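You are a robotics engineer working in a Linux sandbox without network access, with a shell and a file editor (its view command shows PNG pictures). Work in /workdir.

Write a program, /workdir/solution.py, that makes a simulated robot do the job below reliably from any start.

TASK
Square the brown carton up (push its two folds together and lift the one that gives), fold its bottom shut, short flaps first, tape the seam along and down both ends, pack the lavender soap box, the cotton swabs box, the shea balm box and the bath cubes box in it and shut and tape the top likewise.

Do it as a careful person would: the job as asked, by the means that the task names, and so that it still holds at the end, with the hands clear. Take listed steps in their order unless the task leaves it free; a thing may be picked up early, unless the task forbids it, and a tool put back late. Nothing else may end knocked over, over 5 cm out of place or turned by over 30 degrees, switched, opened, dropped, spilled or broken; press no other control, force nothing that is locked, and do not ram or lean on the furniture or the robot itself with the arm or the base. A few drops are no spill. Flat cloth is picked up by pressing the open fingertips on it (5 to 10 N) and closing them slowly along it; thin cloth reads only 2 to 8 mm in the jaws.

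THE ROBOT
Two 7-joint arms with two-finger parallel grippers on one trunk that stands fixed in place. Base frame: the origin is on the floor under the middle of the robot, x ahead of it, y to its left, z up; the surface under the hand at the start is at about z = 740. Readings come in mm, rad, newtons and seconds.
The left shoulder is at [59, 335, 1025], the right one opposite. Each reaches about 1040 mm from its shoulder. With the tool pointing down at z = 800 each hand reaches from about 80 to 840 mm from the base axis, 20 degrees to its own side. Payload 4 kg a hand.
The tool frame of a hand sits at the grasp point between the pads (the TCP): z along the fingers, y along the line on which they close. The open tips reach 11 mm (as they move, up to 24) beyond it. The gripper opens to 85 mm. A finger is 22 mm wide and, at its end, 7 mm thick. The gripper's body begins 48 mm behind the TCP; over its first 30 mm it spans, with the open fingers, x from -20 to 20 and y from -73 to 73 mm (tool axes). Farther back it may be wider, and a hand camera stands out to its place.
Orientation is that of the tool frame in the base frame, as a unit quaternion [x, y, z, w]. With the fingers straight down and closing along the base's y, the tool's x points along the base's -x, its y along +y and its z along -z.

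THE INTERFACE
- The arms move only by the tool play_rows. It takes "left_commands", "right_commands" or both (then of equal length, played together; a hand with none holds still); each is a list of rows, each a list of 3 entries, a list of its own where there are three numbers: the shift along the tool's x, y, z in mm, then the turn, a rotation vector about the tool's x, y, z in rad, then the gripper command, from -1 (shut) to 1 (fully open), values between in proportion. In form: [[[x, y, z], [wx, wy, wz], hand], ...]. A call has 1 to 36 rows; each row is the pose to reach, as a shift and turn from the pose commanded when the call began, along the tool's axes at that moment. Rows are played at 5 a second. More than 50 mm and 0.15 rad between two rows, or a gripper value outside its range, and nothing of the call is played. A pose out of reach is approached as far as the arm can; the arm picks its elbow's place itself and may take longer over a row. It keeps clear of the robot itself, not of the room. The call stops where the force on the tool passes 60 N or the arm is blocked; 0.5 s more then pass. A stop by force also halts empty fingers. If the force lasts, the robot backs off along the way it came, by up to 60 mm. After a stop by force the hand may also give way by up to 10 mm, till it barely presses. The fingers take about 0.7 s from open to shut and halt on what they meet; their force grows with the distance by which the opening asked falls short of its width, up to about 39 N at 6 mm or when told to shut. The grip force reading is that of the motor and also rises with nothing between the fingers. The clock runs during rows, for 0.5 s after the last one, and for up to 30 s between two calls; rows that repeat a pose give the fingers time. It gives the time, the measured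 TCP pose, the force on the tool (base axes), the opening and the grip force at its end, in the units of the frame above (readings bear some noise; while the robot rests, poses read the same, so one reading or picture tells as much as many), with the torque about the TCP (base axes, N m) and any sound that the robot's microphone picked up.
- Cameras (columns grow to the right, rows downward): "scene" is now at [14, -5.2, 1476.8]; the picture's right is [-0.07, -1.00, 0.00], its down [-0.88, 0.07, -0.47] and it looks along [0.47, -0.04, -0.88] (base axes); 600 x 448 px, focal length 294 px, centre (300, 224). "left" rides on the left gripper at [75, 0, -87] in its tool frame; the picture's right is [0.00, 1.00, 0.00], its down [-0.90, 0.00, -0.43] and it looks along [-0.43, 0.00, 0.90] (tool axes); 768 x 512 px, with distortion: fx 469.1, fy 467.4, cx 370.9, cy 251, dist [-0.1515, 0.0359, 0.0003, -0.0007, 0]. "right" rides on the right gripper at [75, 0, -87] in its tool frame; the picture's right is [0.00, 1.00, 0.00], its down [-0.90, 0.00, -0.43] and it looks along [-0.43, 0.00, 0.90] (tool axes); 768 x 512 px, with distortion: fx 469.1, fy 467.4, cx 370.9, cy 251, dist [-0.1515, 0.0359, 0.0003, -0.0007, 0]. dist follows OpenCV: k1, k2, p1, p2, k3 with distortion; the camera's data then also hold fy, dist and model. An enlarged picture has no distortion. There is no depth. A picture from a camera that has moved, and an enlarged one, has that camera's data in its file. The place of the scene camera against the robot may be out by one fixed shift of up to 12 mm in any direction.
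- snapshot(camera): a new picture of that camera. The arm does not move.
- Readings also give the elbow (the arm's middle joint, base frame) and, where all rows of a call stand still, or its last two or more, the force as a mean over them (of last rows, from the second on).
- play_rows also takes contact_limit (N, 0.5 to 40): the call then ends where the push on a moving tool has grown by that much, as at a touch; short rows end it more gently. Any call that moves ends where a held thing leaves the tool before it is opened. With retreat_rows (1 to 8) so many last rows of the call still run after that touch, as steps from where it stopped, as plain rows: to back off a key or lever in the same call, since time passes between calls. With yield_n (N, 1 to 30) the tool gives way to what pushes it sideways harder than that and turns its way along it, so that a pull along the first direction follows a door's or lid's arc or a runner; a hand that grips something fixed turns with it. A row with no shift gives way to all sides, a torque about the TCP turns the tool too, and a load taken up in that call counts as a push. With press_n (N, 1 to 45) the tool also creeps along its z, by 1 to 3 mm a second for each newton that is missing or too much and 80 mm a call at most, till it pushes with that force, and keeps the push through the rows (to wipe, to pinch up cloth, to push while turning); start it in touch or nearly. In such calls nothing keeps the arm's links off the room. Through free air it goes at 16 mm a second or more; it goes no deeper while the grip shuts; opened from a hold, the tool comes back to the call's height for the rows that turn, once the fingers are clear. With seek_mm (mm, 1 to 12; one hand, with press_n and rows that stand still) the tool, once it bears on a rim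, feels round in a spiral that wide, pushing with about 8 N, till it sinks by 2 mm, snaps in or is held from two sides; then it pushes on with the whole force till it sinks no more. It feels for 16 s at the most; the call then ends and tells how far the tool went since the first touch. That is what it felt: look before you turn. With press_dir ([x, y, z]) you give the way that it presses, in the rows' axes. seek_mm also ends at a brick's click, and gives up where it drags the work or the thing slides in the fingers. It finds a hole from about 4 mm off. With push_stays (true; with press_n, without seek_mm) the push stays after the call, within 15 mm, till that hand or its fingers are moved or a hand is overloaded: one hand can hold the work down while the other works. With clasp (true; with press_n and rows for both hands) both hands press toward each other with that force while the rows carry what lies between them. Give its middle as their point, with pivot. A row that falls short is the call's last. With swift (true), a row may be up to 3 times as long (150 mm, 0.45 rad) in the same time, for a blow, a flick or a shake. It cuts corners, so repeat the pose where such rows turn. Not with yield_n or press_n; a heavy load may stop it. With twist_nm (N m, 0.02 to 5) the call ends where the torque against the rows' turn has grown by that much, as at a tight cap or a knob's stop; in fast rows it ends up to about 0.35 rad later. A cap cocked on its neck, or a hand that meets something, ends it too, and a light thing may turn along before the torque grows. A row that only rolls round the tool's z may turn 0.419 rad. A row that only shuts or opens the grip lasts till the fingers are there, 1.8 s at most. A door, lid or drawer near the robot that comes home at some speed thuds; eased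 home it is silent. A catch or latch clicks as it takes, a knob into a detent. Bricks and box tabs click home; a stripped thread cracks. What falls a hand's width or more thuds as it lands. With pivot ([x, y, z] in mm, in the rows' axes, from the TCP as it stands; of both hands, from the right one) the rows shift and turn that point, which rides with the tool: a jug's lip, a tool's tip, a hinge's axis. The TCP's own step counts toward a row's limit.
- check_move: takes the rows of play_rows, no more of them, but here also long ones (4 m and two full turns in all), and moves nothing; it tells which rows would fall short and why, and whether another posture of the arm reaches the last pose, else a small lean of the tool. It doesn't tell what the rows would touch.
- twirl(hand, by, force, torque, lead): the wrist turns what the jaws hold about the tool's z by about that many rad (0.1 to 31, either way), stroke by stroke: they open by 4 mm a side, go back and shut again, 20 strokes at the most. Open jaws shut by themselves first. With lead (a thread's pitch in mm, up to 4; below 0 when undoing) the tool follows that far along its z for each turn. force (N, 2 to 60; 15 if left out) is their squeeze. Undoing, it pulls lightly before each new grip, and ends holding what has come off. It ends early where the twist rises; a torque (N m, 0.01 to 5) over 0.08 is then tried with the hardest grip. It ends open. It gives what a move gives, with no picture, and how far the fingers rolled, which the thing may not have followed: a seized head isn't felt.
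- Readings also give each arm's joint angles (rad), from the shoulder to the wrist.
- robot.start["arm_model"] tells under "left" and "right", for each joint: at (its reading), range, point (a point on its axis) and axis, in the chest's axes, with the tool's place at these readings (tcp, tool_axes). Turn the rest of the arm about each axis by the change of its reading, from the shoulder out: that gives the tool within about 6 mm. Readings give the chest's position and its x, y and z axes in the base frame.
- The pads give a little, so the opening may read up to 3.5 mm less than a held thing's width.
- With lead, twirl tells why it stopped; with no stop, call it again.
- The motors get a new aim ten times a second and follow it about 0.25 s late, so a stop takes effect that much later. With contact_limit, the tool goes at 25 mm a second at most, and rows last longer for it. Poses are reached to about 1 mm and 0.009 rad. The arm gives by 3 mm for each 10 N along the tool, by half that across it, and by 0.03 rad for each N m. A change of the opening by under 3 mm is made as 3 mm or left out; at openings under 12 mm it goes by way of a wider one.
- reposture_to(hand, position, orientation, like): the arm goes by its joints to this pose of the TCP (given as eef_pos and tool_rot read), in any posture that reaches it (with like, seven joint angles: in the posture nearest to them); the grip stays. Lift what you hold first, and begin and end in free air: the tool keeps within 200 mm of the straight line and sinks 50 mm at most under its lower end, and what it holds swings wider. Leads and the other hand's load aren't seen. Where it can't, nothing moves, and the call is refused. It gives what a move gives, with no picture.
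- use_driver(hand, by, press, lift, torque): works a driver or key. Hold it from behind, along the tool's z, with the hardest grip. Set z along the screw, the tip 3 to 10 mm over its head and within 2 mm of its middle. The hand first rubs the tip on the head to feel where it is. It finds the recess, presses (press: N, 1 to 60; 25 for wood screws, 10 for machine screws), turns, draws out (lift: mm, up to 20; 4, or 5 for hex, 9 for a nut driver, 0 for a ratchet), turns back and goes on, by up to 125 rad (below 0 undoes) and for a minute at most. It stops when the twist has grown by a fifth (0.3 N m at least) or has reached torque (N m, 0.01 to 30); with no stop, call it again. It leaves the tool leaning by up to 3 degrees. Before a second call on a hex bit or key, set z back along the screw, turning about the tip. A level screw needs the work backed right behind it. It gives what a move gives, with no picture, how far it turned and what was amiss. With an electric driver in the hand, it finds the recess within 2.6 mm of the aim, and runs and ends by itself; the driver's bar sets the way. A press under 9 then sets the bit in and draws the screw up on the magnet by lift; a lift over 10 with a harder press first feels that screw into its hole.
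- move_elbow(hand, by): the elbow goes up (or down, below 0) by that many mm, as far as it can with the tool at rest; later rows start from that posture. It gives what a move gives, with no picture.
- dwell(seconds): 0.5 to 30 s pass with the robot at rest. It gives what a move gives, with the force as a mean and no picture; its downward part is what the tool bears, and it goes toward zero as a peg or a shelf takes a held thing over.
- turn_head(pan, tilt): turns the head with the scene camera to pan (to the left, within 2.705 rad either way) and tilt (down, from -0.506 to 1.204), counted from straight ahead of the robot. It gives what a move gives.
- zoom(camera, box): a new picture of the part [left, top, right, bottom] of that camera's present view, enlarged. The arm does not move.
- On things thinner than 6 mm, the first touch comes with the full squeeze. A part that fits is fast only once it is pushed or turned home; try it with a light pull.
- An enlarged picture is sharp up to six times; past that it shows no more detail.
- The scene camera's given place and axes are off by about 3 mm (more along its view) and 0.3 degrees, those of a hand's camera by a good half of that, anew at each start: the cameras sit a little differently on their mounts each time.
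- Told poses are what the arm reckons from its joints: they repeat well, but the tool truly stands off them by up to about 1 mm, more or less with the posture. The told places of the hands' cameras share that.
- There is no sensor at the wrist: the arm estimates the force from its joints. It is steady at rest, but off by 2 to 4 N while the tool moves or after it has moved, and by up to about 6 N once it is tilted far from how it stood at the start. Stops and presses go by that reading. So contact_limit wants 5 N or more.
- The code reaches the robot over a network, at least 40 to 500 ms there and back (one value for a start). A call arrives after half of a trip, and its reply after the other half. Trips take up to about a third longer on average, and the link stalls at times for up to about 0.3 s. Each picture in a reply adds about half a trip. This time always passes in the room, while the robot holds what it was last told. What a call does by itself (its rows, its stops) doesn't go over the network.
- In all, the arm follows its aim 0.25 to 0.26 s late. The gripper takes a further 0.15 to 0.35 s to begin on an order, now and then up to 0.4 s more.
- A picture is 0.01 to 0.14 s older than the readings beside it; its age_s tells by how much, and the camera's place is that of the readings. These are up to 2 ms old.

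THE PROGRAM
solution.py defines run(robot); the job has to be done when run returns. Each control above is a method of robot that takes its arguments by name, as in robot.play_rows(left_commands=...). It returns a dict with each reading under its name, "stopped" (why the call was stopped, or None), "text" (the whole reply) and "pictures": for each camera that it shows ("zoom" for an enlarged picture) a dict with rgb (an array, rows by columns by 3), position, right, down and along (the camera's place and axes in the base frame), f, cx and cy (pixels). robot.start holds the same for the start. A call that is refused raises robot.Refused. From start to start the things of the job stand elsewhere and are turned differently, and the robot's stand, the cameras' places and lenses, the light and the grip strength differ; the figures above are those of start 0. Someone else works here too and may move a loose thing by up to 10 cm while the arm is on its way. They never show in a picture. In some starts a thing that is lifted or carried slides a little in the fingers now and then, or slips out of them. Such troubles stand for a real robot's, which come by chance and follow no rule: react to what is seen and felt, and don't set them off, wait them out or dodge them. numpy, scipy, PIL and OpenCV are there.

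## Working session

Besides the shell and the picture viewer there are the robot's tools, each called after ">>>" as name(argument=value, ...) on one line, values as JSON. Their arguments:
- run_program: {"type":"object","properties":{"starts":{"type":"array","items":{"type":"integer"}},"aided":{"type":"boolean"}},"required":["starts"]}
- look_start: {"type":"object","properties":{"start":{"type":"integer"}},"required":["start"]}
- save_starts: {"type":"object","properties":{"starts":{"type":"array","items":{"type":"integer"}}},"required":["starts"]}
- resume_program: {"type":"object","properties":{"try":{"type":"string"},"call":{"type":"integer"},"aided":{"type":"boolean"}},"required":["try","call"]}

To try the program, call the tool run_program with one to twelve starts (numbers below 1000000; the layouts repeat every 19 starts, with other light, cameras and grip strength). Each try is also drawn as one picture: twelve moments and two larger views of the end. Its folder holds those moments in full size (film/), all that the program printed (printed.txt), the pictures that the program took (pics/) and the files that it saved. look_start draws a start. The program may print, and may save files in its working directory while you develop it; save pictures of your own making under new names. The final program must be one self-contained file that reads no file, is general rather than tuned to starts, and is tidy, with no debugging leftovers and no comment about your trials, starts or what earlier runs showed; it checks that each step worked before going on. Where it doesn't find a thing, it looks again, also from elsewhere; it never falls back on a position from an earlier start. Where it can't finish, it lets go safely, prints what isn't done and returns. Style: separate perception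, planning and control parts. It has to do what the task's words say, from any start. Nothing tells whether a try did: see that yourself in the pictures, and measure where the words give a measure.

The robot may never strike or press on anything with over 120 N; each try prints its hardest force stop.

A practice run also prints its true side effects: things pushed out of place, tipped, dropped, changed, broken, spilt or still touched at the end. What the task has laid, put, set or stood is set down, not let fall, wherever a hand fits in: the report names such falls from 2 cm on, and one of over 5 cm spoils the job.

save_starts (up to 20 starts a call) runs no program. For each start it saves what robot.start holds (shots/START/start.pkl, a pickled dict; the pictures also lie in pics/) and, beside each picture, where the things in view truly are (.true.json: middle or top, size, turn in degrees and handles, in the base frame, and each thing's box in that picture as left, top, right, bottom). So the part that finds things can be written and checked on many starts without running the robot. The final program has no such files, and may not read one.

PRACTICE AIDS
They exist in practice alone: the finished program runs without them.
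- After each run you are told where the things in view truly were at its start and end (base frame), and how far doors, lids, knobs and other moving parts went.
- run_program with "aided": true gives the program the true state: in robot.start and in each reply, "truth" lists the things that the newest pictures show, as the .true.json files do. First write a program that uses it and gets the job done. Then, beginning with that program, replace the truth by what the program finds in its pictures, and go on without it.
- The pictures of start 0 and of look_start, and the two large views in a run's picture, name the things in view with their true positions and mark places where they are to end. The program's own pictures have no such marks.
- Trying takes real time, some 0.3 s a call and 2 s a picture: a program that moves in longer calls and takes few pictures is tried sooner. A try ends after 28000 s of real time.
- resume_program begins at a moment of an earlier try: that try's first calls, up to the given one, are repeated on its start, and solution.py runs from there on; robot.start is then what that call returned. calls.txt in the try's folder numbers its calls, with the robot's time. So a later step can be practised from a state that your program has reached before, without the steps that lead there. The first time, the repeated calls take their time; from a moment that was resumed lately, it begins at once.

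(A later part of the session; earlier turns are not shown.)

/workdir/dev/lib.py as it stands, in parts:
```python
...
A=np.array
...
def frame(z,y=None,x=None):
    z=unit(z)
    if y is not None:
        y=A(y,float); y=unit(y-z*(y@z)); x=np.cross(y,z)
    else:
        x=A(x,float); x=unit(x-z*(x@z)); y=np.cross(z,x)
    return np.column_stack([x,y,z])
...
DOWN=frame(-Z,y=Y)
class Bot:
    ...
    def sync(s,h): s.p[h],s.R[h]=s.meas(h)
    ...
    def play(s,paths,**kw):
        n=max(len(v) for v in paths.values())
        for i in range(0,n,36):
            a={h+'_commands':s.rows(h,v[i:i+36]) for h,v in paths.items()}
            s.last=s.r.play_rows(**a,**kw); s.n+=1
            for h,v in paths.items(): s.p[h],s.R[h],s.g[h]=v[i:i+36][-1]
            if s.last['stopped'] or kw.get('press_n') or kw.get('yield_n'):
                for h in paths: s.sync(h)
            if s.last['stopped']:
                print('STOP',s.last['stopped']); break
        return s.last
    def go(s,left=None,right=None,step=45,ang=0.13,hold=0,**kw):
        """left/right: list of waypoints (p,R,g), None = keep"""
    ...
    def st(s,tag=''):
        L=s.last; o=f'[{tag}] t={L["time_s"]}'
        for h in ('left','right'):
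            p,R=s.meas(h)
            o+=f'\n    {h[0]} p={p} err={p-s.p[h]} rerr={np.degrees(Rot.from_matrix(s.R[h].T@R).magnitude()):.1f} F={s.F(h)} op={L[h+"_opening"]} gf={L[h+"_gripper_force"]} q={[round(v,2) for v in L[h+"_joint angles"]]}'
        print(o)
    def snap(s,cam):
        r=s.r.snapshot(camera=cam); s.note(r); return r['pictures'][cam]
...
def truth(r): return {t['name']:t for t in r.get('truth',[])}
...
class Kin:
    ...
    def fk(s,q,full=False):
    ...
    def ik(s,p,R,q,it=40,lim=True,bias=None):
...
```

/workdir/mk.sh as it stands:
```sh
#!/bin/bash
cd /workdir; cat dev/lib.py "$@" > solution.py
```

View /workdir/v/a.png

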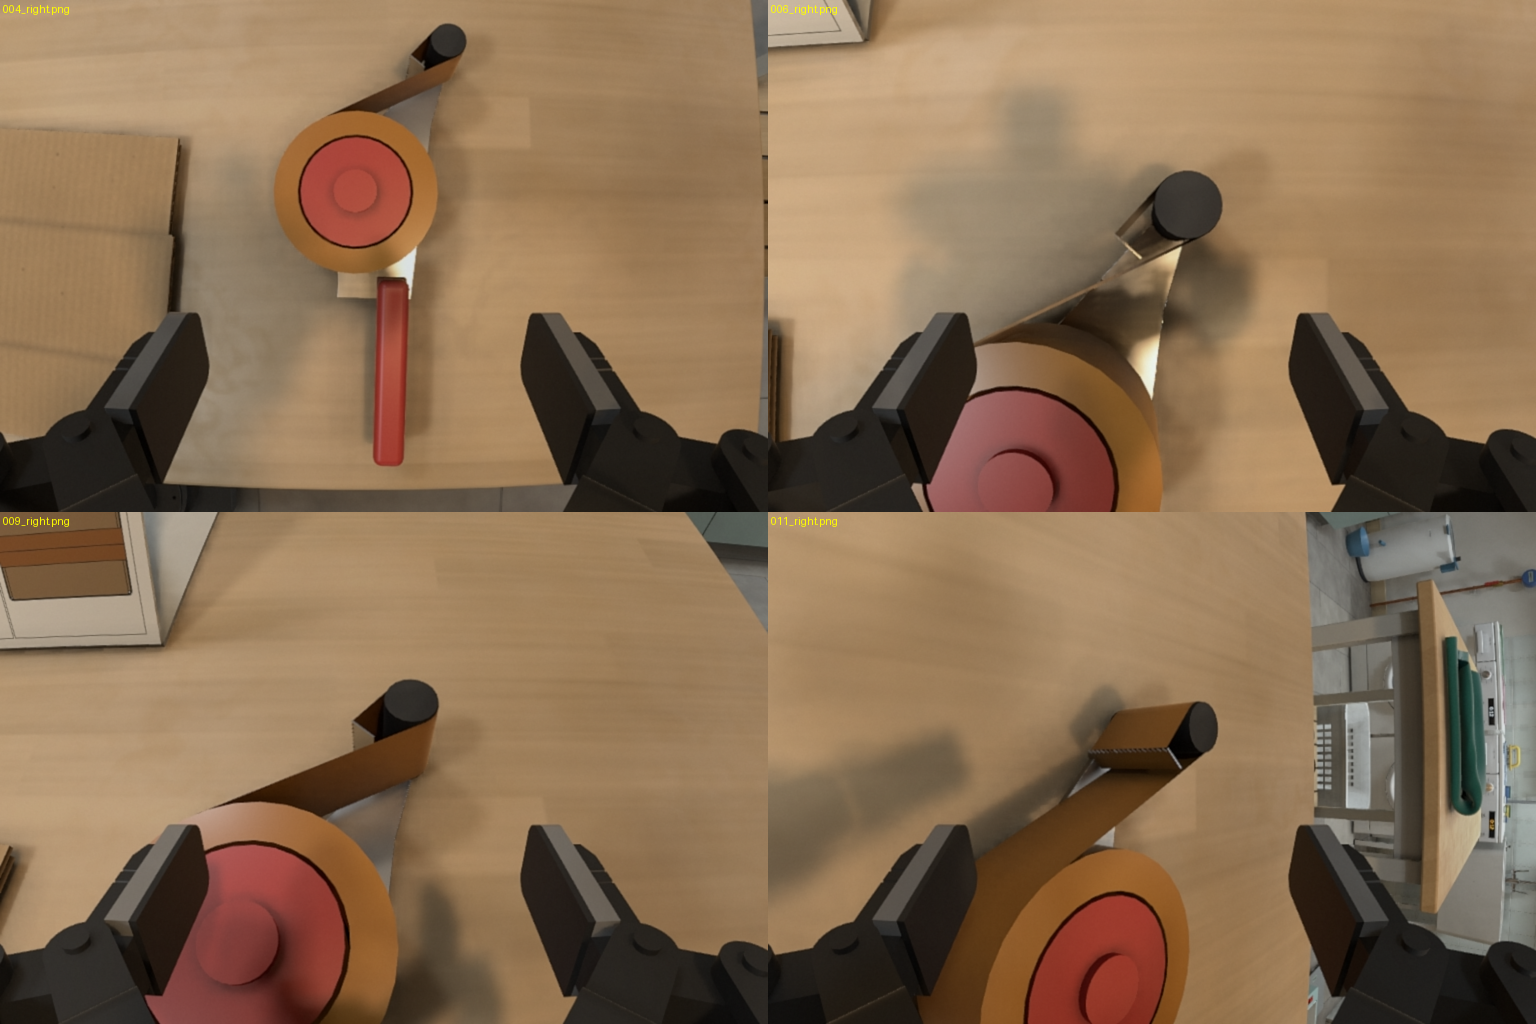

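View /workdir/v/b.png

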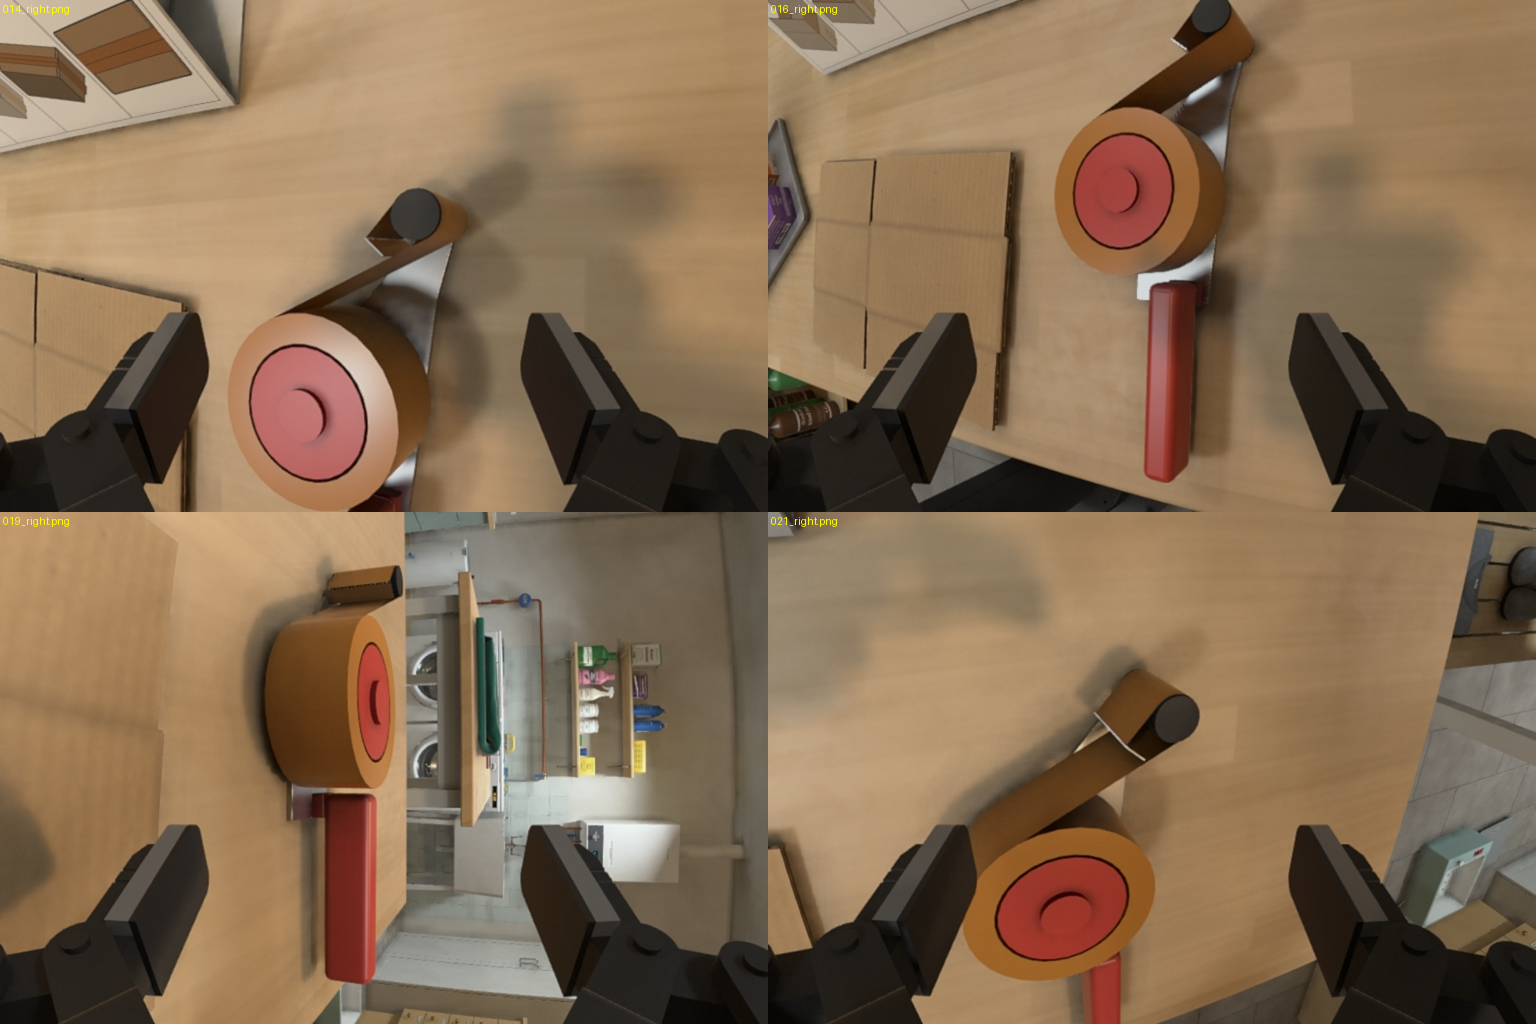

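```bash
cd /workdir; python3 - <<'E'
import re,pickle
s=open('dev/lib.py').read()
s=s.replace("""            if s.last['stopped'] or kw.get('press_n')""","""            short=[l for l in s.last['text'].split('\\n') if 'out of reach' in l]
            if short:
                print('SHORT',short)
                for h in paths:
                    if any(l.startswith(h) for l in short): s.sync(h)
            if s.last['stopped'] or kw.get('press_n')""")
s+='''
def angles(b,cam='scene'):
    b.snap(cam)
    print('   ',{n.replace('brown carton ',''):t['now'] for n,t in b.T.items() if 'now' in t}, {k:b.T['brown carton'][k] for k in ('centre','yaw','tilt')} if 'brown carton' in b.T else None)
def tip(g): return 11+13.5*np.sqrt(max(0,1-((g+1)/2)**2))
'''
open('dev/lib.py','w').write(s)
E
cat > dev/e2.py <<'E'
def run(robot):
    import os; print(os.getcwd(), os.listdir('.'))
    b=Bot(robot); T=truth(robot.start)
    c=A(T['brown carton']['centre']); a=np.radians(T['brown carton']['yaw'])
    u=A([np.cos(a),np.sin(a),0]); w=np.cross(Z,u)
    o=c-110*u; o[2]=740
    RL=frame(-Z,x=-u); RR=frame(-Z,x=u)
    g=0.5
    b.go(left=(o-25*u+Z*120,RL,g),right=(o+395*u+Z*120,RR,g)); b.st()
    b.go(left=(o-25*u+Z*40,),right=(o+395*u+Z*40,))
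    b.go(left=(o-25*u+Z*5,),contact_limit=6); b.st('touch L'); print(b.last['text'])
    zl=b.p['left'][2]
    b.go(left=(b.p['left']+Z*2,))
    b.go(right=(o+395*u+Z*5,),contact_limit=6); b.st('touch R')
    b.go(right=(b.p['right']+Z*2,)); b.st()
    zl=b.p['left'][2]-740; zr=b.p['right'][2]-740
    b.go(left=(o-11*u+Z*zl,),step=5,hold=2); b.st()
    for d in (386,383,381,379,377):
        b.go(right=(o+d*u+Z*zr,),step=3,hold=2); b.st(d)
    angles(b)
    for th in (5,10,20,30,45):
        t=np.radians(th)
        b.go(right=(o+(227+150*np.cos(t))*u+Z*(zr+150*np.sin(t)-8),),step=5,hold=2); b.st(th); angles(b)
E
./mk.sh dev/e2.py
```

```text
(no output)
```

>>> run_program(starts=[0], aided=true)

```text
start 0: the program ran to its end; ended at 27 s after 23 calls; force stops 0; side effects: none; picture: runs/005_start0/film.png
truly, at the start (base frame, mm): brown carton middle [529.0, -145.0, 742.0], turned -95.0 degrees; lavender soap box middle [592.0, 80.0, 761.0], turned 34.0 degrees; brown carton inside top [484.0, -141.0, 818.0], turned -95.0 degrees; cotton swabs box middle [592.0, 238.0, 764.0], turned 34.0 degrees; shea balm box middle [666.0, 131.0, 764.0], turned 34.0 degrees; bath cubes box middle [518.0, 187.0, 762.0], turned 34.0 degrees; grey goods tray middle [592.0, 159.0, 746.0], turned 34.0 degrees; brown carton left wall middle [532.0, -110.0, 748.0], turned to 2.0 degrees (shut 90.0, open 0.0); brown carton back wall middle [515.0, -294.0, 751.0], turned to 178.0 degrees (shut 90.0, open 0.0); brown carton front bottom flap middle [440.0, -136.0, 742.0], turned to 0.0 degrees (shut 90.0, open 0.0); brown carton left bottom flap middle [448.0, -102.0, 748.0], turned to 0.0 degrees (shut 90.0, open 0.0); brown carton back bottom flap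 middle [426.0, -286.0, 751.0], turned to 0.0 degrees (shut 90.0, open 0.0); brown carton front top flap middle [617.0, -153.0, 742.0], turned to 0.0 degrees (shut 90.0, open 0.0); brown carton left top flap middle [617.0, -118.0, 748.0], turned to 0.0 degrees (shut 90.0, open 0.0); brown carton back top flap middle [603.0, -303.0, 751.0], turned to 0.0 degrees (shut 90.0, open 0.0); carton leaflet middle [877.0, -251.0, 873.0], turned -92.0 degrees
truly, at the end (base frame, mm): brown carton middle [529.0, -145.0, 742.0], turned -95.0 degrees; lavender soap box middle [592.0, 80.0, 761.0], turned 34.0 degrees; brown carton inside top [484.0, -141.0, 818.0], turned -95.0 degrees; cotton swabs box middle [592.0, 238.0, 764.0], turned 34.0 degrees; shea balm box middle [666.0, 131.0, 764.0], turned 34.0 degrees; bath cubes box middle [518.0, 187.0, 762.0], turned 34.0 degrees; grey goods tray middle [592.0, 159.0, 746.0], turned 34.0 degrees; brown carton left wall middle [532.0, -110.0, 748.0], turned to 2.0 degrees (shut 90.0, open 0.0); brown carton left bottom flap middle [448.0, -102.0, 748.0], turned to 0.0 degrees (shut 90.0, open 0.0); brown carton left top flap middle [617.0, -118.0, 748.0], turned to 0.0 degrees (shut 90.0, open 0.0); brown carton front bottom flap middle [440.0, -136.0, 742.0], turned to 0.0 degrees (shut 90.0, open 0.0); brown carton front top flap middle [617.0, -153.0, 742.0], turned to 0.0 degrees (shut 90.0, open 0.0); brown carton right wall middle [511.0, -329.0, 744.0], turned to 2.0 degrees (shut 90.0, open 0.0); brown carton back wall middle [515.0, -294.0, 751.0], turned to 178.0 degrees (shut 90.0, open 0.0); brown carton right top flap middle [596.0, -337.0, 744.0], turned to -0.0 degrees (shut 90.0, open 0.0); brown carton right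 bottom flap middle [427.0, -321.0, 744.0], turned to -0.0 degrees (shut 90.0, open 0.0)
truly, parts that move: brown carton left wall turns from 90 (shut) to 0 (open) degrees: 2 at the start, 2 to 2 on the way, 2 at the end; brown carton back wall turns from 90 (shut) to 0 (open) degrees: 178 at the start, 178 to 178 on the way, 178 at the end; brown carton front bottom flap turns from 90 (shut) to 0 (open) degrees: 0 at the start, 0 to 0 on the way, 0 at the end; brown carton left bottom flap turns from 90 (shut) to 0 (open) degrees: 0 at the start, 0 to 0 on the way, 0 at the end; brown carton back bottom flap turns from 90 (shut) to 0 (open) degrees: 0 at the start, 0 to 0 on the way, 0 at the end; brown carton front top flap turns from 90 (shut) to 0 (open) degrees: 0 at the start, 0 to 0 on the way, 0 at the end; brown carton left top flap turns from 90 (shut) to 0 (open) degrees: 0 at the start, 0 to 0 on the way, 0 at the end; brown carton back top flap turns from 90 (shut) to 0 (open) degrees: 0 at the start, 0 to 0 on the way, 0 at the end
the shoulder); short by 6.0 mm and 0.0 rad)']
[10] t=19.3
    l p=[535.5  41.7 853.6] err=[ -4.   66.2 106.6] rerr=29.2 F=[-1.1  1.  -1. ] op=64.4 gf=0.0 q=[0.0, 1.15, -1.31, 1.34, 1.1, 1.44, 3.03]
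    r p=[ 499.  -394.7  888.7] err=[0. 0. 0.] rerr=0.0 F=[ 1.4 -2.2 -0.4] op=64.4 gf=0.1 q=[-0.76, 1.52, -2.06, 1.76, 1.46, 2.05, 3.06]
    {'back wall': 178.0, 'left wall': 2.0, 'back bottom flap': 0.0, 'back top flap': 0.0, 'left bottom flap': 0.0, 'left top flap': 0.0, 'front bottom flap': 0.0, 'front top flap': 0.0} {'centre': [529.0, -145.0, 742.0], 'yaw': -95.0, 'tilt': 0}
SHORT ['right hand out of reach, approached as far as the arm can: row 4 (row 4: joint 6, 7 at its end (1 is at the shoulder); short by 6.0 mm and 0.0 rad)']
[20] t=20.9
    l p=[535.5  41.7 853.6] err=[ -4.   66.2 106.6] rerr=29.2 F=[-1.1  1.1 -0.9] op=64.4 gf=0.1 q=[0.0, 1.15, -1.31, 1.34, 1.1, 1.44, 3.03]
    r p=[ 499.5 -396.   901.8] err=[0. 0. 0.] rerr=0.0 F=[ 2.  -2.1  1.1] op=64.4 gf=0.0 q=[-0.76, 1.5, -2.08, 1.75, 1.44, 2.05, 3.06]
    {'back wall': 178.0, 'left wall': 2.0, 'left bottom flap': 0.0, 'back bottom flap': 0.0, 'back top flap': 0.0, 'left top flap': 0.0, 'front bottom flap': 0.0, 'front top flap': 0.0} {'centre': [529.0, -145.0, 742.0], 'yaw': -95.0, 'tilt': 0}
SHORT ['right hand out of reach, approached as far as the arm can: row 7 (row 7: joint 6, 7 at its end (1 is at the shoulder); short by 6.0 mm and 0.0 rad)']
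[30] t=23.2
    l p=[535.5  41.7 853.7] err=[ -4.   66.2 106.7] rerr=29.2 F=[-1.   1.1 -0.9] op=64.4 gf=0.0 q=[0.0, 1.15, -1.31, 1.34, 1.1, 1.44, 3.03]
    r p=[ 502.6 -391.9  928.4] err=[0. 0. 0.] rerr=0.0 F=[ 1.7 -2.2  0.1] op=64.4 gf=0.0 q=[-0.75, 1.44, -2.08, 1.7, 1.39, 2.05, 3.06]
    {'left wall': 2.0, 'left bottom flap': 0.0, 'back wall': 178.0, 'left top flap': 0.0, 'back bottom flap': 0.0, 'back top flap': 0.0, 'front bottom flap': 0.0, 'front top flap': 0.0} {'centre': [529.0, -145.0, 742.0], 'yaw': -95.0, 'tilt': 0}
[45] t=27.0
    l p=[535.5  41.7 853.7] err=[ -4.   66.2 106.7] rerr=29.2 F=[-1.   1.1 -1. ] op=64.4 gf=0.0 q=[0.0, 1.15, -1.31, 1.34, 1.1, 1.44, 3.03]
    r p=[ 508.7 -366.7  982.8] err=[-0.9  0.5 -0.1] rerr=0.0 F=[ 0.3 -0.6 -1. ] op=64.4 gf=0.0 q=[-0.69, 1.3, -2.07, 1.59, 1.3, 2.05, 3.06]
    {'left wall': 2.0, 'left bottom flap': 0.0, 'left top flap': 0.0, 'front bottom flap': 0.0, 'front top flap': 0.0, 'back wall': 178.0, 'back top flap': 0.0, 'back bottom flap': 0.0} {'centre': [529.0, -145.0, 742.0], 'yaw': -95.0, 'tilt': 0}
```

```bash
cd /workdir; head -12 runs/005_start0/printed.txt; grep -v "^ *l p" runs/004_start0/printed.txt | head -4;  cat > dev/t.py <<'E'
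exec(open('dev/lib.py').read())
import pickle
np.set_printoptions(precision=2)
S=pickle.load(open('shots/0/start.pkl','rb'))
k=Kin(S,'right')
def follow(q,ws):
    p,R=k.fk(q)
    for p1,R1 in ws:
        rv=Rot.from_matrix(R.T@R1).as_rotvec()
        for f in np.linspace(0,1,31)[1:]:
            q,e,er=k.ik(p+f*(p1-p),R@Rot.from_rotvec(rv*f).as_matrix(),q)
        p,R=p1,R1
    return q
q0=k.at
print(follow(q0,[(A([507.3,-474.8,1118.9]),DOWN)]),'real',[-0.86, 0.572, -1.096, 1.124, 0.508, 1.71, 3.058])
q=follow(q0,[(A([480,-350,1050.]),frame(-Z,x=Y)),(A([480,-450,1050.]),frame(-Z,x=X))]); print(q)
E
python3 dev/t.py
```

```text
/workdir/runs/005_start0 ['.link', 'solution.py', 'printed.txt', 'pics']
SHORT ['right hand out of reach, approached as far as the arm can: row 9 (row 9: joint 6, 7 at its end (1 is at the shoulder); short by 3.0 mm and 0.017 rad)']
[] t=2.8
    l p=[530.2  53.9 906.8] err=[-10.6  64.4  46.8] rerr=29.1 F=[ 0.   1.1 -0.7] op=64.4 gf=0.1 q=[-0.03, 1.08, -1.37, 1.32, 1.05, 1.52, 3.06]
    r p=[ 504.5 -354.4  919.8] err=[0. 0. 0.] rerr=0.0 F=[ 2.8 -1.2  0.1] op=64.4 gf=0.1 q=[-0.67, 1.46, -2.07, 1.68, 1.38, 2.05, 3.06]
SHORT ['right hand out of reach, approached as far as the arm can: row 1 (row 1: joint 6, 7 at its end (1 is at the shoulder); short by 20.0 mm and 0.0 rad)']
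[touch L] t=5.7
    l p=[529.5  54.6 851.5] err=[-11.3  65.1 106.5] rerr=29.2 F=[-0.7  0.8  1. ] op=64.4 gf=0.1 q=[-0.03, 1.15, -1.32, 1.39, 1.1, 1.42, 3.02]
    r p=[ 503.3 -362.2  901.7] err=[ 0.  -0.1  0.3] rerr=0.0 F=[ 1.5 -1.7  1. ] op=64.4 gf=0.1 q=[-0.69, 1.5, -2.07, 1.72, 1.42, 2.05, 3.06]
time_s: 5.7
left_eef_pos: [529.5, 54.6, 851.5]
left_tool_rot: [0.543, 0.84, 0.0, -0.001]
[] t=5.8
    r p=[ 480.1 -449.7 1050.1] err=[0.1 0.3 0.1] rerr=0.4 F=[ 1.3 -0.5  0.7] op=85.0 gf=0.1 q=[-0.39, 0.32, -0.14, 1.46, 0.04, 1.36, 0.24]
time_s: 5.8
left_eef_pos: [504.7, 201.1, 1011.3]
[-0.87  0.58 -1.11  1.13  0.52  1.71  3.05] real [-0.86, 0.572, -1.096, 1.124, 0.508, 1.71, 3.058]
[-0.4   0.32 -0.17  1.46  0.05  1.36  0.23]
```

```bash
cd /workdir; sed -n 12,32p runs/005_start0/printed.txt; cat >> dev/lib.py <<'E'
def interp(p0,R0,ws,step=45,ang=0.13):
    out=[]
    for w in ws:
        p1,R1=A(w[0],float),(R0 if len(w)<2 or w[1] is None else w[1])
        rv=Rot.from_matrix(R0.T@R1).as_rotvec()
        n=max(1,int(np.ceil(np.linalg.norm(p1-p0)/step)),int(np.ceil(np.linalg.norm(rv)/ang)))
        out+=[(p0+(p1-p0)*i/n,R0@Rot.from_rotvec(rv*i/n).as_matrix()) for i in range(1,n+1)]
        p0,R0=p1,R1
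    return out
def qcost(k,q,side):
    m=np.minimum(q-k.lo,k.hi-q)
    p,R,P,Ax=k.fk(q,True)
    c=np.sum(np.maximum(0,0.45-m)**2)*20+max(0,0.5-abs(q[5]))**2*8+max(0,0.45-q[3])**2*8
    c+=(max(0,1150-P[3][2])/200)**2+(max(0,260-side*P[3][1])/100)**2+(max(0,900-P[4][2])/60)**2
    c+=0.03*(q[2]+0.7)**2+0.01*q[4]**2+max(0,0.2-q[1])**2*8
    return c
def follow(k,q,path,side):
    worst=qcost(k,q,side)
    for p,R in path:
        q,e,er=k.ik(p,R,q,it=8)
        if e>1 or er>0.01: return None,1e3
        worst=max(worst,qcost(k,q,side))
    return q,worst
def postures(k,p,R,side):
    out=[]
    for q3 in (-1.6,-1.1,-0.6,-0.1,0.4):
        for q5,q6 in ((0.5,1.2),(-2.2,-1.2),(2.2,-1.2),(-1.,1.2),(1.8,1.2),(0,-1)):
            for q7 in (-1.6,1.6):
                q,e,er=k.ik(p,R,[0,0.8,q3,1.5,q5,q6,q7],lim=False,it=30)
                q=(q+np.pi)%(2*np.pi)-np.pi
                if e<0.5 and er<0.005 and np.all(q>k.lo+0.03) and np.all(q<k.hi-0.03) and all(np.abs(q-o).max()>0.25 for o in out): out.append(q)
    return out
def best_posture(k,ws,side,qnow=None):
    p,R=A(ws[0][0],float),ws[0][1]; path=interp(p,R,ws[1:],step=60,ang=0.2)
    res=[]
    for q in sorted(postures(k,p,R,side),key=lambda q:qcost(k,q,side))[:14]:
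        c=follow(k,q,path,side)[1]
        if qnow is not None: c+=0.005*np.sum((q-qnow)**2)
        res.append((c,q))
    return min(res,key=lambda t:t[0]) if res else (1e4,None)
SIDE={'left':1,'right':-1}
def kins(start=None):
    import pickle
    if start is None or 'arm_model' not in start: start=pickle.load(open('/workdir/shots/0/start.pkl','rb'))
    return {h:Kin(start,h) for h in SIDE}
def transit(b,h,ws,g=None):
    """go to ws[0] in a posture that suits the whole of ws"""
    if not hasattr(b,'K'): b.K=kins(b.r.start)
    k=b.K[h]; qn=A(b.last[h+'_joint angles'])
    c,q=best_posture(k,ws,SIDE[h],qn)
    c2=follow(k,qn,interp(b.p[h],b.R[h],ws),SIDE[h])[1]
    print('transit',h,round(c,2),round(c2,2),q)
    if c2<c+0.5: return b.go(**{h:(ws[0][0],ws[0][1],g)})
    b.last=b.r.reposture_to(hand=h,position=A(ws[0][0],float).tolist(),orientation=Rot.from_matrix(ws[0][1]).as_quat().tolist(),like=q.tolist())
    if b.last['stopped']: print('STOP',b.last['stopped']); b.sync(h)
    else: b.p[h],b.R[h]=A(ws[0][0],float),ws[0][1]
    if g is not None: b.go(**{h:(b.p[h],None,g)})
E
cat > dev/e2.py <<'E'
def run(robot):
    b=Bot(robot); T=truth(robot.start)
    c=A(T['brown carton']['centre']); a=np.radians(T['brown carton']['yaw'])
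    u=A([np.cos(a),np.sin(a),0]); w=np.cross(Z,u)
    o=c-110*u; o[2]=740
    RL=frame(-Z,x=-u); RR=frame(-Z,x=u)
    g=0.5
    transit(b,'left',[(o-25*u+Z*220,RL),(o-25*u+Z*20,RL)],g)
    transit(b,'right',[(o+395*u+Z*220,RR),(o+395*u+Z*20,RR),(o+200*u+Z*170,RR)],g); b.st()
    b.go(left=(o-25*u+Z*40,),right=(o+395*u+Z*40,))
    b.go(left=(o-25*u+Z*5,),contact_limit=6); b.st('touch L'); print(b.last['text'])
    zl=b.p['left'][2]
    b.go(left=(b.p['left']+Z*2,))
    b.go(right=(o+395*u+Z*5,),contact_limit=6); b.st('touch R')
    b.go(right=(b.p['right']+Z*2,)); b.st()
    zl=b.p['left'][2]-740; zr=b.p['right'][2]-740
    b.go(left=(o-11*u+Z*zl,),step=5,hold=2); b.st()
    for d in (386,383,381,379,377):
        b.go(right=(o+d*u+Z*zr,),step=3,hold=2); b.st(d)
    angles(b)
    for th in (5,10,20,30,45):
        t=np.radians(th)
        b.go(right=(o+(227+150*np.cos(t))*u+Z*(zr+150*np.sin(t)-8),),step=5,hold=2); b.st(th); angles(b)
E
./mk.sh dev/e2.py
```

```text
left_tool_rot: [0.543, 0.84, 0.0, -0.001]
left_ft_force: [-0.7, 0.8, 1.0]
left_torque: [-0.23, 0.02, 0.06]
left_opening: 64.4
left_gripper_force: 0.1
left_joint angles: [-0.033, 1.148, -1.319, 1.393, 1.105, 1.421, 3.021]
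left_elbow: [441.0, 353.0, 1203.0]
right_eef_pos: [503.3, -362.2, 901.7]
right_tool_rot: [-0.482, 0.876, -0.001, 0.002]
right_ft_force: [1.5, -1.7, 1.0]
right_torque: [0.28, 0.29, 0.09]
right_opening: 64.4
right_gripper_force: 0.1
right_joint angles: [-0.686, 1.497, -2.068, 1.717, 1.415, 2.047, 3.063]
right_elbow: [374.8, -606.9, 1061.1]
left joints allow a turn about the tool's z of: [0.0, -6.283]
chest position: [-0.1, -0.2, 1025.0]
chest axes: [[1.0, 0.0, 0.0], [0.0, 1.0, 0.0], [0.0, 0.0, 1.0]]
head pan, tilt: [-0.075, 1.079]
SHORT ['right hand out of reach, approached as far as the arm can: row 1 (row 1: joint 6, 7 at its end (1 is at the shoulder); short by 22.0 mm and 0.0 rad)']
[touch R] t=8.0
```

>>> run_program(starts=[0], aided=true)

```text
start 0: the program ran to its end; ended at 52 s after 26 calls; force stops 0; side effects: care carton right is still touched; care carton left is still touched; wp tray is still touched; picture: runs/006_start0/film.png
truly, at the start (base frame, mm): brown carton middle [529.0, -145.0, 742.0], turned -95.0 degrees; lavender soap box middle [592.0, 80.0, 761.0], turned 34.0 degrees; brown carton inside top [484.0, -141.0, 818.0], turned -95.0 degrees; cotton swabs box middle [592.0, 238.0, 764.0], turned 34.0 degrees; shea balm box middle [666.0, 131.0, 764.0], turned 34.0 degrees; bath cubes box middle [518.0, 187.0, 762.0], turned 34.0 degrees; grey goods tray middle [592.0, 159.0, 746.0], turned 34.0 degrees; brown carton left wall middle [532.0, -110.0, 748.0], turned to 2.0 degrees (shut 90.0, open 0.0); brown carton back wall middle [515.0, -294.0, 751.0], turned to 178.0 degrees (shut 90.0, open 0.0); brown carton front bottom flap middle [440.0, -136.0, 742.0], turned to 0.0 degrees (shut 90.0, open 0.0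); brown carton left bottom flap middle [448.0, -102.0, 748.0], turned to 0.0 degrees (shut 90.0, open 0.0); brown carton back bottom flap middle [426.0, -286.0, 751.0], turned to 0.0 degrees (shut 90.0, open 0.0); brown carton front top flap middle [617.0, -153.0, 742.0], turned to 0.0 degrees (shut 90.0, open 0.0); brown carton left top flap middle [617.0, -118.0, 748.0], turned to 0.0 degrees (shut 90.0, open 0.0); brown carton back top flap middle [603.0, -303.0, 751.0], turned to 0.0 degrees (shut 90.0, open 0.0); carton leaflet middle [877.0, -251.0, 873.0], turned -92.0 degrees
truly, at the end (base frame, mm): brown carton middle [532.0, -126.0, 772.0], turned -96.0 degrees; lavender soap box middle [594.0, 82.0, 761.0], turned 35.0 degrees; brown carton inside top [490.0, -101.0, 846.0], turned -96.0 degrees; cotton swabs box middle [593.0, 241.0, 764.0], turned 35.0 degrees; shea balm box middle [668.0, 134.0, 764.0], turned 35.0 degrees; bath cubes box middle [519.0, 189.0, 762.0], turned 35.0 degrees; brown carton left wall middle [535.0, -91.0, 768.0], turned to 2.0 degrees (shut 90.0, open 0.0); brown carton right wall middle [515.0, -303.0, 826.0], turned to 2.0 degrees (shut 90.0, open 0.0); brown carton left top flap middle [620.0, -99.0, 768.0], turned to 0.0 degrees (shut 90.0, open 0.0); brown carton left bottom flap middle [451.0, -83.0, 768.0], turned to 0.0 degrees (shut 90.0, open 0.0); brown carton right top flap middle [599.0, -311.0, 825.0], turned to -0.0 degrees (shut 90.0, open 0.0); brown carton back wall middle [518.0, -267.0, 822.0], turned to 178.0 degrees (shut 90.0, open 0.0); brown carton right bottom flap middle [430.0, -294.0, 825.0], turned to -0.0 degrees (shut 90.0, open 0.0); brown carton front top flap middle [620.0, -135.0,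 772.0], turned to 0.0 degrees (shut 90.0, open 0.0); brown carton front bottom flap middle [443.0, -118.0, 772.0], turned to 0.0 degrees (shut 90.0, open 0.0); brown carton back top flap middle [606.0, -276.0, 822.0], turned to 0.0 degrees (shut 90.0, open 0.0)
truly, parts that move: brown carton left wall turns from 90 (shut) to 0 (open) degrees: 2 at the start, 2 to 2 on the way, 2 at the end; brown carton back wall turns from 90 (shut) to 0 (open) degrees: 178 at the start, 178 to 178 on the way, 178 at the end; brown carton front bottom flap turns from 90 (shut) to 0 (open) degrees: 0 at the start, 0 to 0 on the way, 0 at the end; brown carton left bottom flap turns from 90 (shut) to 0 (open) degrees: 0 at the start, 0 to 0 on the way, 0 at the end; brown carton back bottom flap turns from 90 (shut) to 0 (open) degrees: 0 at the start, 0 to 0 on the way, 0 at the end; brown carton front top flap turns from 90 (shut) to 0 (open) degrees: 0 at the start, 0 to 0 on the way, 0 at the end; brown carton left top flap turns from 90 (shut) to 0 (open) degrees: 0 at the start, 0 to 0 on the way, 0 at the end; brown carton back top flap turns from 90 (shut) to 0 (open) degrees: 0 at the start, 0 to 0 on the way, 0 at the end
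 rerr=0.4 F=[ 0.1 -5.8 -1. ] op=64.4 gf=0.2 q=[-0.38, 0.76, -0.29, 1.82, 0.36, 0.61, -1.8]
    {'left wall': 2.0, 'left top flap': 0.0, 'back wall': 178.0, 'left bottom flap': 0.0, 'back top flap': 0.0, 'front top flap': 0.0, 'front bottom flap': 0.0, 'back bottom flap': 0.0} {'centre': [529.0, -143.0, 743.0], 'yaw': -95.0, 'tilt': 1}
[10] t=44.4
    l p=[541.2 -21.7 760.5] err=[1.7 2.8 0.6] rerr=0.4 F=[-1.1  6.6  0.7] op=64.4 gf=0.9 q=[0.25, 1.16, -0.87, 1.24, -2.25, -1.14, 0.49]
    r p=[ 505.  -410.8  777.3] err=[-0.9 -2.1 -0.6] rerr=0.5 F=[ 0.7 -6.9 -2.1] op=64.4 gf=0.0 q=[-0.38, 0.73, -0.3, 1.82, 0.35, 0.64, -1.79]
    {'left wall': 2.0, 'left top flap': 0.0, 'left bottom flap': 0.0, 'back wall': 178.0, 'back top flap': 0.0, 'front top flap': 0.0, 'front bottom flap': 0.0, 'back bottom flap': 0.0} {'centre': [529.0, -142.0, 747.0], 'yaw': -95.0, 'tilt': 3}
[20] t=46.8
    l p=[541.4 -19.9 760.4] err=[1.9 4.6 0.5] rerr=0.5 F=[-1.2  9.   1.2] op=64.4 gf=0.9 q=[0.25, 1.16, -0.87, 1.24, -2.25, -1.14, 0.49]
    r p=[ 505.4 -406.5  803.6] err=[-1.1 -4.5  0.4] rerr=0.6 F=[  2.8 -10.5  -0.2] op=64.4 gf=0.4 q=[-0.38, 0.68, -0.31, 1.8, 0.32, 0.7, -1.78]
    {'left wall': 2.0, 'left top flap': 0.0, 'left bottom flap': 0.0, 'back wall': 178.0, 'front top flap': 0.0, 'front bottom flap': 0.0, 'back top flap': 0.0, 'back bottom flap': 0.0} {'centre': [529.0, -139.0, 755.0], 'yaw': -96.0, 'tilt': 7}
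[30] t=49.3
    l p=[542.5 -16.4 760.1] err=[3.  8.1 0.2] rerr=1.0 F=[-1.4 13.1  1.7] op=64.8 gf=1.6 q=[0.24, 1.16, -0.87, 1.24, -2.25, -1.14, 0.5]
    r p=[ 507.  -399.4  828.2] err=[-0.5 -8.4  1.3] rerr=0.9 F=[  2.3 -15.1   2. ] op=64.4 gf=0.1 q=[-0.36, 0.64, -0.33, 1.78, 0.3, 0.77, -1.78]
    {'left wall': 2.0, 'left top flap': 0.0, 'left bottom flap': 0.0, 'back wall': 178.0, 'front top flap': 0.0, 'front bottom flap': 0.0, 'back top flap': 0.0, 'back bottom flap': 0.0} {'centre': [530.0, -135.0, 762.0], 'yaw': -95.0, 'tilt': 11}
[45] t=52.1
    l p=[544.3  -9.9 760. ] err=[ 4.8 14.6  0.1] rerr=1.6 F=[-1.4 20.8  4.1] op=64.8 gf=1.3 q=[0.24, 1.16, -0.87, 1.24, -2.25, -1.15, 0.5]
    r p=[ 508.4 -384.3  861.9] err=[ -1.2 -17.1   3.9] rerr=1.5 F=[ -0.8 -29.    7.1] op=64.8 gf=1.8 q=[-0.34, 0.58, -0.35, 1.75, 0.29, 0.85, -1.82]
    {'left wall': 2.0, 'left top flap': 0.0, 'left bottom flap': 0.0, 'back wall': 178.0, 'front top flap': 0.0, 'front bottom flap': 0.0, 'back top flap': 0.0, 'back bottom flap': 0.0} {'centre': [532.0, -126.0, 772.0], 'yaw': -96.0, 'tilt': 16}
```

```bash
cd /workdir; cat $(ls -d runs/* | tail -1)/printed.txt | cut -c1-220
```

```text
transit left 0.16 1000.0 [ 0.2  0.9 -1.   1.  -2.4 -1.5  0.6]
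transit right 0.1 1000.0 [-0.6  0.5 -0.5  1.6  0.3  1.1 -1.7]
[] t=25.7
    l p=[540.9 -10.6 960. ] err=[ 0.1 -0.1  0. ] rerr=0.2 F=[ 0.  -0.7 -0.3] op=64.4 gf=0.0 q=[0.23, 0.92, -0.99, 1.03, -2.42, -1.51, 0.62]
    r p=[ 504.1 -428.8  959.9] err=[-0.1  0.1 -0.1] rerr=0.2 F=[ 1.5 -1.4  0.1] op=64.4 gf=0.0 q=[-0.53, 0.47, -0.46, 1.59, 0.23, 1.14, -1.65]
STOP stopped in row 1 (left hand): the force on the tool changed by as much as was asked; the commanded pose now lies on the row's line, as far along as the tool got
[touch L] t=29.0
    l p=[539.8 -10.9 757.9] err=[0. 0. 0.] rerr=0.0 F=[0.3 2.3 1. ] op=64.4 gf=0.4 q=[0.22, 1.15, -0.87, 1.28, -2.25, -1.11, 0.48]
    r p=[ 503.8 -428.4  780.2] err=[-0.4  0.5  0.2] rerr=0.1 F=[ 1.8 -1.6  1.2] op=64.4 gf=0.0 q=[-0.44, 0.74, -0.33, 1.81, 0.36, 0.65, -1.76]
time_s: 29.0
left_eef_pos: [539.8, -10.9, 757.9]
left_tool_rot: [0.737, 0.676, -0.001, 0.001]
left_ft_force: [0.3, 2.3, 1.0]
left_torque: [-0.41, -0.1, 0.07]
left_opening: 64.4
left_gripper_force: 0.4
left_joint angles: [0.222, 1.148, -0.873, 1.276, -2.25, -1.112, 0.48]
left_elbow: [434.1, 252.9, 1202.1]
right_eef_pos: [503.8, -428.4, 780.2]
right_tool_rot: [-0.675, 0.738, 0.0, 0.0]
right_ft_force: [1.8, -1.6, 1.2]
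right_torque: [0.17, 0.33, -0.05]
right_opening: 64.4
right_gripper_force: 0.0
right_joint angles: [-0.436, 0.737, -0.326, 1.81, 0.363, 0.654, -1.761]
right_elbow: [312.0, -454.0, 1338.0]
left joints allow a turn about the tool's z of: [2.618, -4.014]
chest position: [-0.1, -0.2, 1025.0]
chest axes: [[1.0, 0.0, 0.0], [0.0, 1.0, 0.0], [0.0, 0.0, 1.0]]
head pan, tilt: [-0.075, 1.079]
stopped in row 1 (left hand): the force on the tool changed by as much as was asked; the commanded pose now lies on the row's line, as far along as the tool got
STOP stopped in row 1 (right hand): the force on the tool changed by as much as was asked; the commanded pose now lies on the row's line, as far along as the tool got
[touch R] t=31.8
    l p=[541.  -10.8 760.3] err=[1.2 0.1 0.4] rerr=0.0 F=[ 0.1  1.8 -1.4] op=64.4 gf=0.1 q=[0.22, 1.15, -0.87, 1.27, -2.25, -1.12, 0.48]
    r p=[ 504.3 -428.9  757.9] err=[0. 0. 0.] rerr=0.0 F=[ 0.1 -1.   2. ] op=64.4 gf=0.0 q=[-0.42, 0.78, -0.3, 1.82, 0.37, 0.6, -1.77]
[] t=32.7
    l p=[541.  -10.8 760.2] err=[1.2 0.1 0.3] rerr=0.0 F=[ 0.   1.8 -1.5] op=64.4 gf=0.0 q=[0.22, 1.15, -0.87, 1.27, -2.25, -1.12, 0.48]
    r p=[ 503.9 -428.7  760.3] err=[-0.4  0.2  0.4] rerr=0.0 F=[ 0.7 -0.7  0.2] op=64.4 gf=0.1 q=[-0.42, 0.77, -0.3, 1.82, 0.37, 0.6, -1.77]
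[] t=34.3
    l p=[540.4 -24.2 760.3] err=[0.9 0.3 0.4] rerr=0.0 F=[-0.5  2.  -0.7] op=64.4 gf=0.1 q=[0.25, 1.16, -0.87, 1.24, -2.26, -1.13, 0.48]
    r p=[ 503.8 -428.8  760. ] err=[-0.5  0.1  0.1] rerr=0.0 F=[ 0.7 -0.7  0.2] op=64.4 gf=0.1 q=[-0.42, 0.78, -0.3, 1.82, 0.37, 0.6, -1.77]
[386] t=36.0
    l p=[540.5 -24.2 760.5] err=[1.  0.3 0.6] rerr=0.0 F=[-0.5  2.  -0.7] op=64.4 gf=0.0 q=[0.25, 1.16, -0.87, 1.24, -2.26, -1.13, 0.48]
    r p=[ 504.7 -419.9  760.2] err=[-0.2  0.   0.3] rerr=0.0 F=[ 0.4 -2.3  0.3] op=64.4 gf=0.0 q=[-0.4, 0.77, -0.29, 1.82, 0.37, 0.6, -1.78]
[383] t=37.2
    l p=[540.5 -24.2 760.5] err=[1.  0.3 0.6] rerr=0.0 F=[-0.6  2.  -0.7] op=64.4 gf=0.0 q=[0.25, 1.16, -0.87, 1.24, -2.26, -1.13, 0.48]
    r p=[ 505.3 -416.6  760. ] err=[0.1 0.4 0.1] rerr=0.0 F=[ 0.1 -1.6  0. ] op=64.4 gf=0.0 q=[-0.39, 0.77, -0.29, 1.82, 0.37, 0.6, -1.79]
[381] t=38.5
    l p=[540.5 -24.2 760.5] err=[1.  0.3 0.6] rerr=0.0 F=[-0.6  2.  -0.7] op=64.4 gf=0.0 q=[0.25, 1.16, -0.87, 1.24, -2.26, -1.13, 0.48]
    r p=[ 505.1 -414.6  760. ] err=[-0.3  0.4  0.1] rerr=0.0 F=[-0.3 -2.4  0.1] op=64.4 gf=0.1 q=[-0.38, 0.77, -0.29, 1.82, 0.36, 0.6, -1.79]
[379] t=39.7
    l p=[540.7 -23.4 760.4] err=[1.2 1.1 0.5] rerr=0.2 F=[-0.7  3.8 -0.3] op=64.4 gf=0.5 q=[0.25, 1.16, -0.87, 1.24, -2.25, -1.13, 0.48]
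    r p=[ 505.6 -413.2  760. ] err=[ 0.  -0.2  0.1] rerr=0.2 F=[-0.3 -4.8  0.2] op=64.4 gf=0.1 q=[-0.38, 0.77, -0.29, 1.82, 0.36, 0.6, -1.8]
[377] t=40.9
    l p=[540.9 -22.9 760.4] err=[1.4 1.6 0.5] rerr=0.2 F=[-0.9  4.8  0.2] op=64.4 gf=0.4 q=[0.25, 1.16, -0.87, 1.24, -2.25, -1.13, 0.49]
    r p=[ 505.7 -412.6  760.1] err=[-0.  -1.6  0.2] rerr=0.2 F=[-0.2 -6.3  0. ] op=64.4 gf=0.0 q=[-0.38, 0.77, -0.29, 1.82, 0.36, 0.6, -1.8]
    {'left wall': 2.0, 'left top flap': 0.0, 'back wall': 178.0, 'left bottom flap': 0.0, 'back top flap': 0.0, 'front top flap': 0.0, 'back bottom flap': 0.0, 'front bottom flap': 0.0} {'centre': [529.0, -143.0, 742.0],
[5] t=42.6
    l p=[540.8 -22.5 760.6] err=[1.3 2.  0.7] rerr=0.2 F=[-1.   5.2  0.3] op=64.4 gf=0.7 q=[0.25, 1.16, -0.87, 1.24, -2.25, -1.14, 0.49]
    r p=[ 505.2 -412.3  764.5] err=[-0.6 -1.9 -0.5] rerr=0.4 F=[ 0.1 -5.8 -1. ] op=64.4 gf=0.2 q=[-0.38, 0.76, -0.29, 1.82, 0.36, 0.61, -1.8]
    {'left wall': 2.0, 'left top flap': 0.0, 'back wall': 178.0, 'left bottom flap': 0.0, 'back top flap': 0.0, 'front top flap': 0.0, 'front bottom flap': 0.0, 'back bottom flap': 0.0} {'centre': [529.0, -143.0, 743.0],
[10] t=44.4
    l p=[541.2 -21.7 760.5] err=[1.7 2.8 0.6] rerr=0.4 F=[-1.1  6.6  0.7] op=64.4 gf=0.9 q=[0.25, 1.16, -0.87, 1.24, -2.25, -1.14, 0.49]
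    r p=[ 505.  -410.8  777.3] err=[-0.9 -2.1 -0.6] rerr=0.5 F=[ 0.7 -6.9 -2.1] op=64.4 gf=0.0 q=[-0.38, 0.73, -0.3, 1.82, 0.35, 0.64, -1.79]
    {'left wall': 2.0, 'left top flap': 0.0, 'left bottom flap': 0.0, 'back wall': 178.0, 'back top flap': 0.0, 'front top flap': 0.0, 'front bottom flap': 0.0, 'back bottom flap': 0.0} {'centre': [529.0, -142.0, 747.0],
[20] t=46.8
    l p=[541.4 -19.9 760.4] err=[1.9 4.6 0.5] rerr=0.5 F=[-1.2  9.   1.2] op=64.4 gf=0.9 q=[0.25, 1.16, -0.87, 1.24, -2.25, -1.14, 0.49]
    r p=[ 505.4 -406.5  803.6] err=[-1.1 -4.5  0.4] rerr=0.6 F=[  2.8 -10.5  -0.2] op=64.4 gf=0.4 q=[-0.38, 0.68, -0.31, 1.8, 0.32, 0.7, -1.78]
    {'left wall': 2.0, 'left top flap': 0.0, 'left bottom flap': 0.0, 'back wall': 178.0, 'front top flap': 0.0, 'front bottom flap': 0.0, 'back top flap': 0.0, 'back bottom flap': 0.0} {'centre': [529.0, -139.0, 755.0],
[30] t=49.3
    l p=[542.5 -16.4 760.1] err=[3.  8.1 0.2] rerr=1.0 F=[-1.4 13.1  1.7] op=64.8 gf=1.6 q=[0.24, 1.16, -0.87, 1.24, -2.25, -1.14, 0.5]
    r p=[ 507.  -399.4  828.2] err=[-0.5 -8.4  1.3] rerr=0.9 F=[  2.3 -15.1   2. ] op=64.4 gf=0.1 q=[-0.36, 0.64, -0.33, 1.78, 0.3, 0.77, -1.78]
    {'left wall': 2.0, 'left top flap': 0.0, 'left bottom flap': 0.0, 'back wall': 178.0, 'front top flap': 0.0, 'front bottom flap': 0.0, 'back top flap': 0.0, 'back bottom flap': 0.0} {'centre': [530.0, -135.0, 762.0],
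[45] t=52.1
    l p=[544.3  -9.9 760. ] err=[ 4.8 14.6  0.1] rerr=1.6 F=[-1.4 20.8  4.1] op=64.8 gf=1.3 q=[0.24, 1.16, -0.87, 1.24, -2.25, -1.15, 0.5]
    r p=[ 508.4 -384.3  861.9] err=[ -1.2 -17.1   3.9] rerr=1.5 F=[ -0.8 -29.    7.1] op=64.8 gf=1.8 q=[-0.34, 0.58, -0.35, 1.75, 0.29, 0.85, -1.82]
    {'left wall': 2.0, 'left top flap': 0.0, 'left bottom flap': 0.0, 'back wall': 178.0, 'front top flap': 0.0, 'front bottom flap': 0.0, 'back top flap': 0.0, 'back bottom flap': 0.0} {'centre': [532.0, -126.0, 772.0],
```

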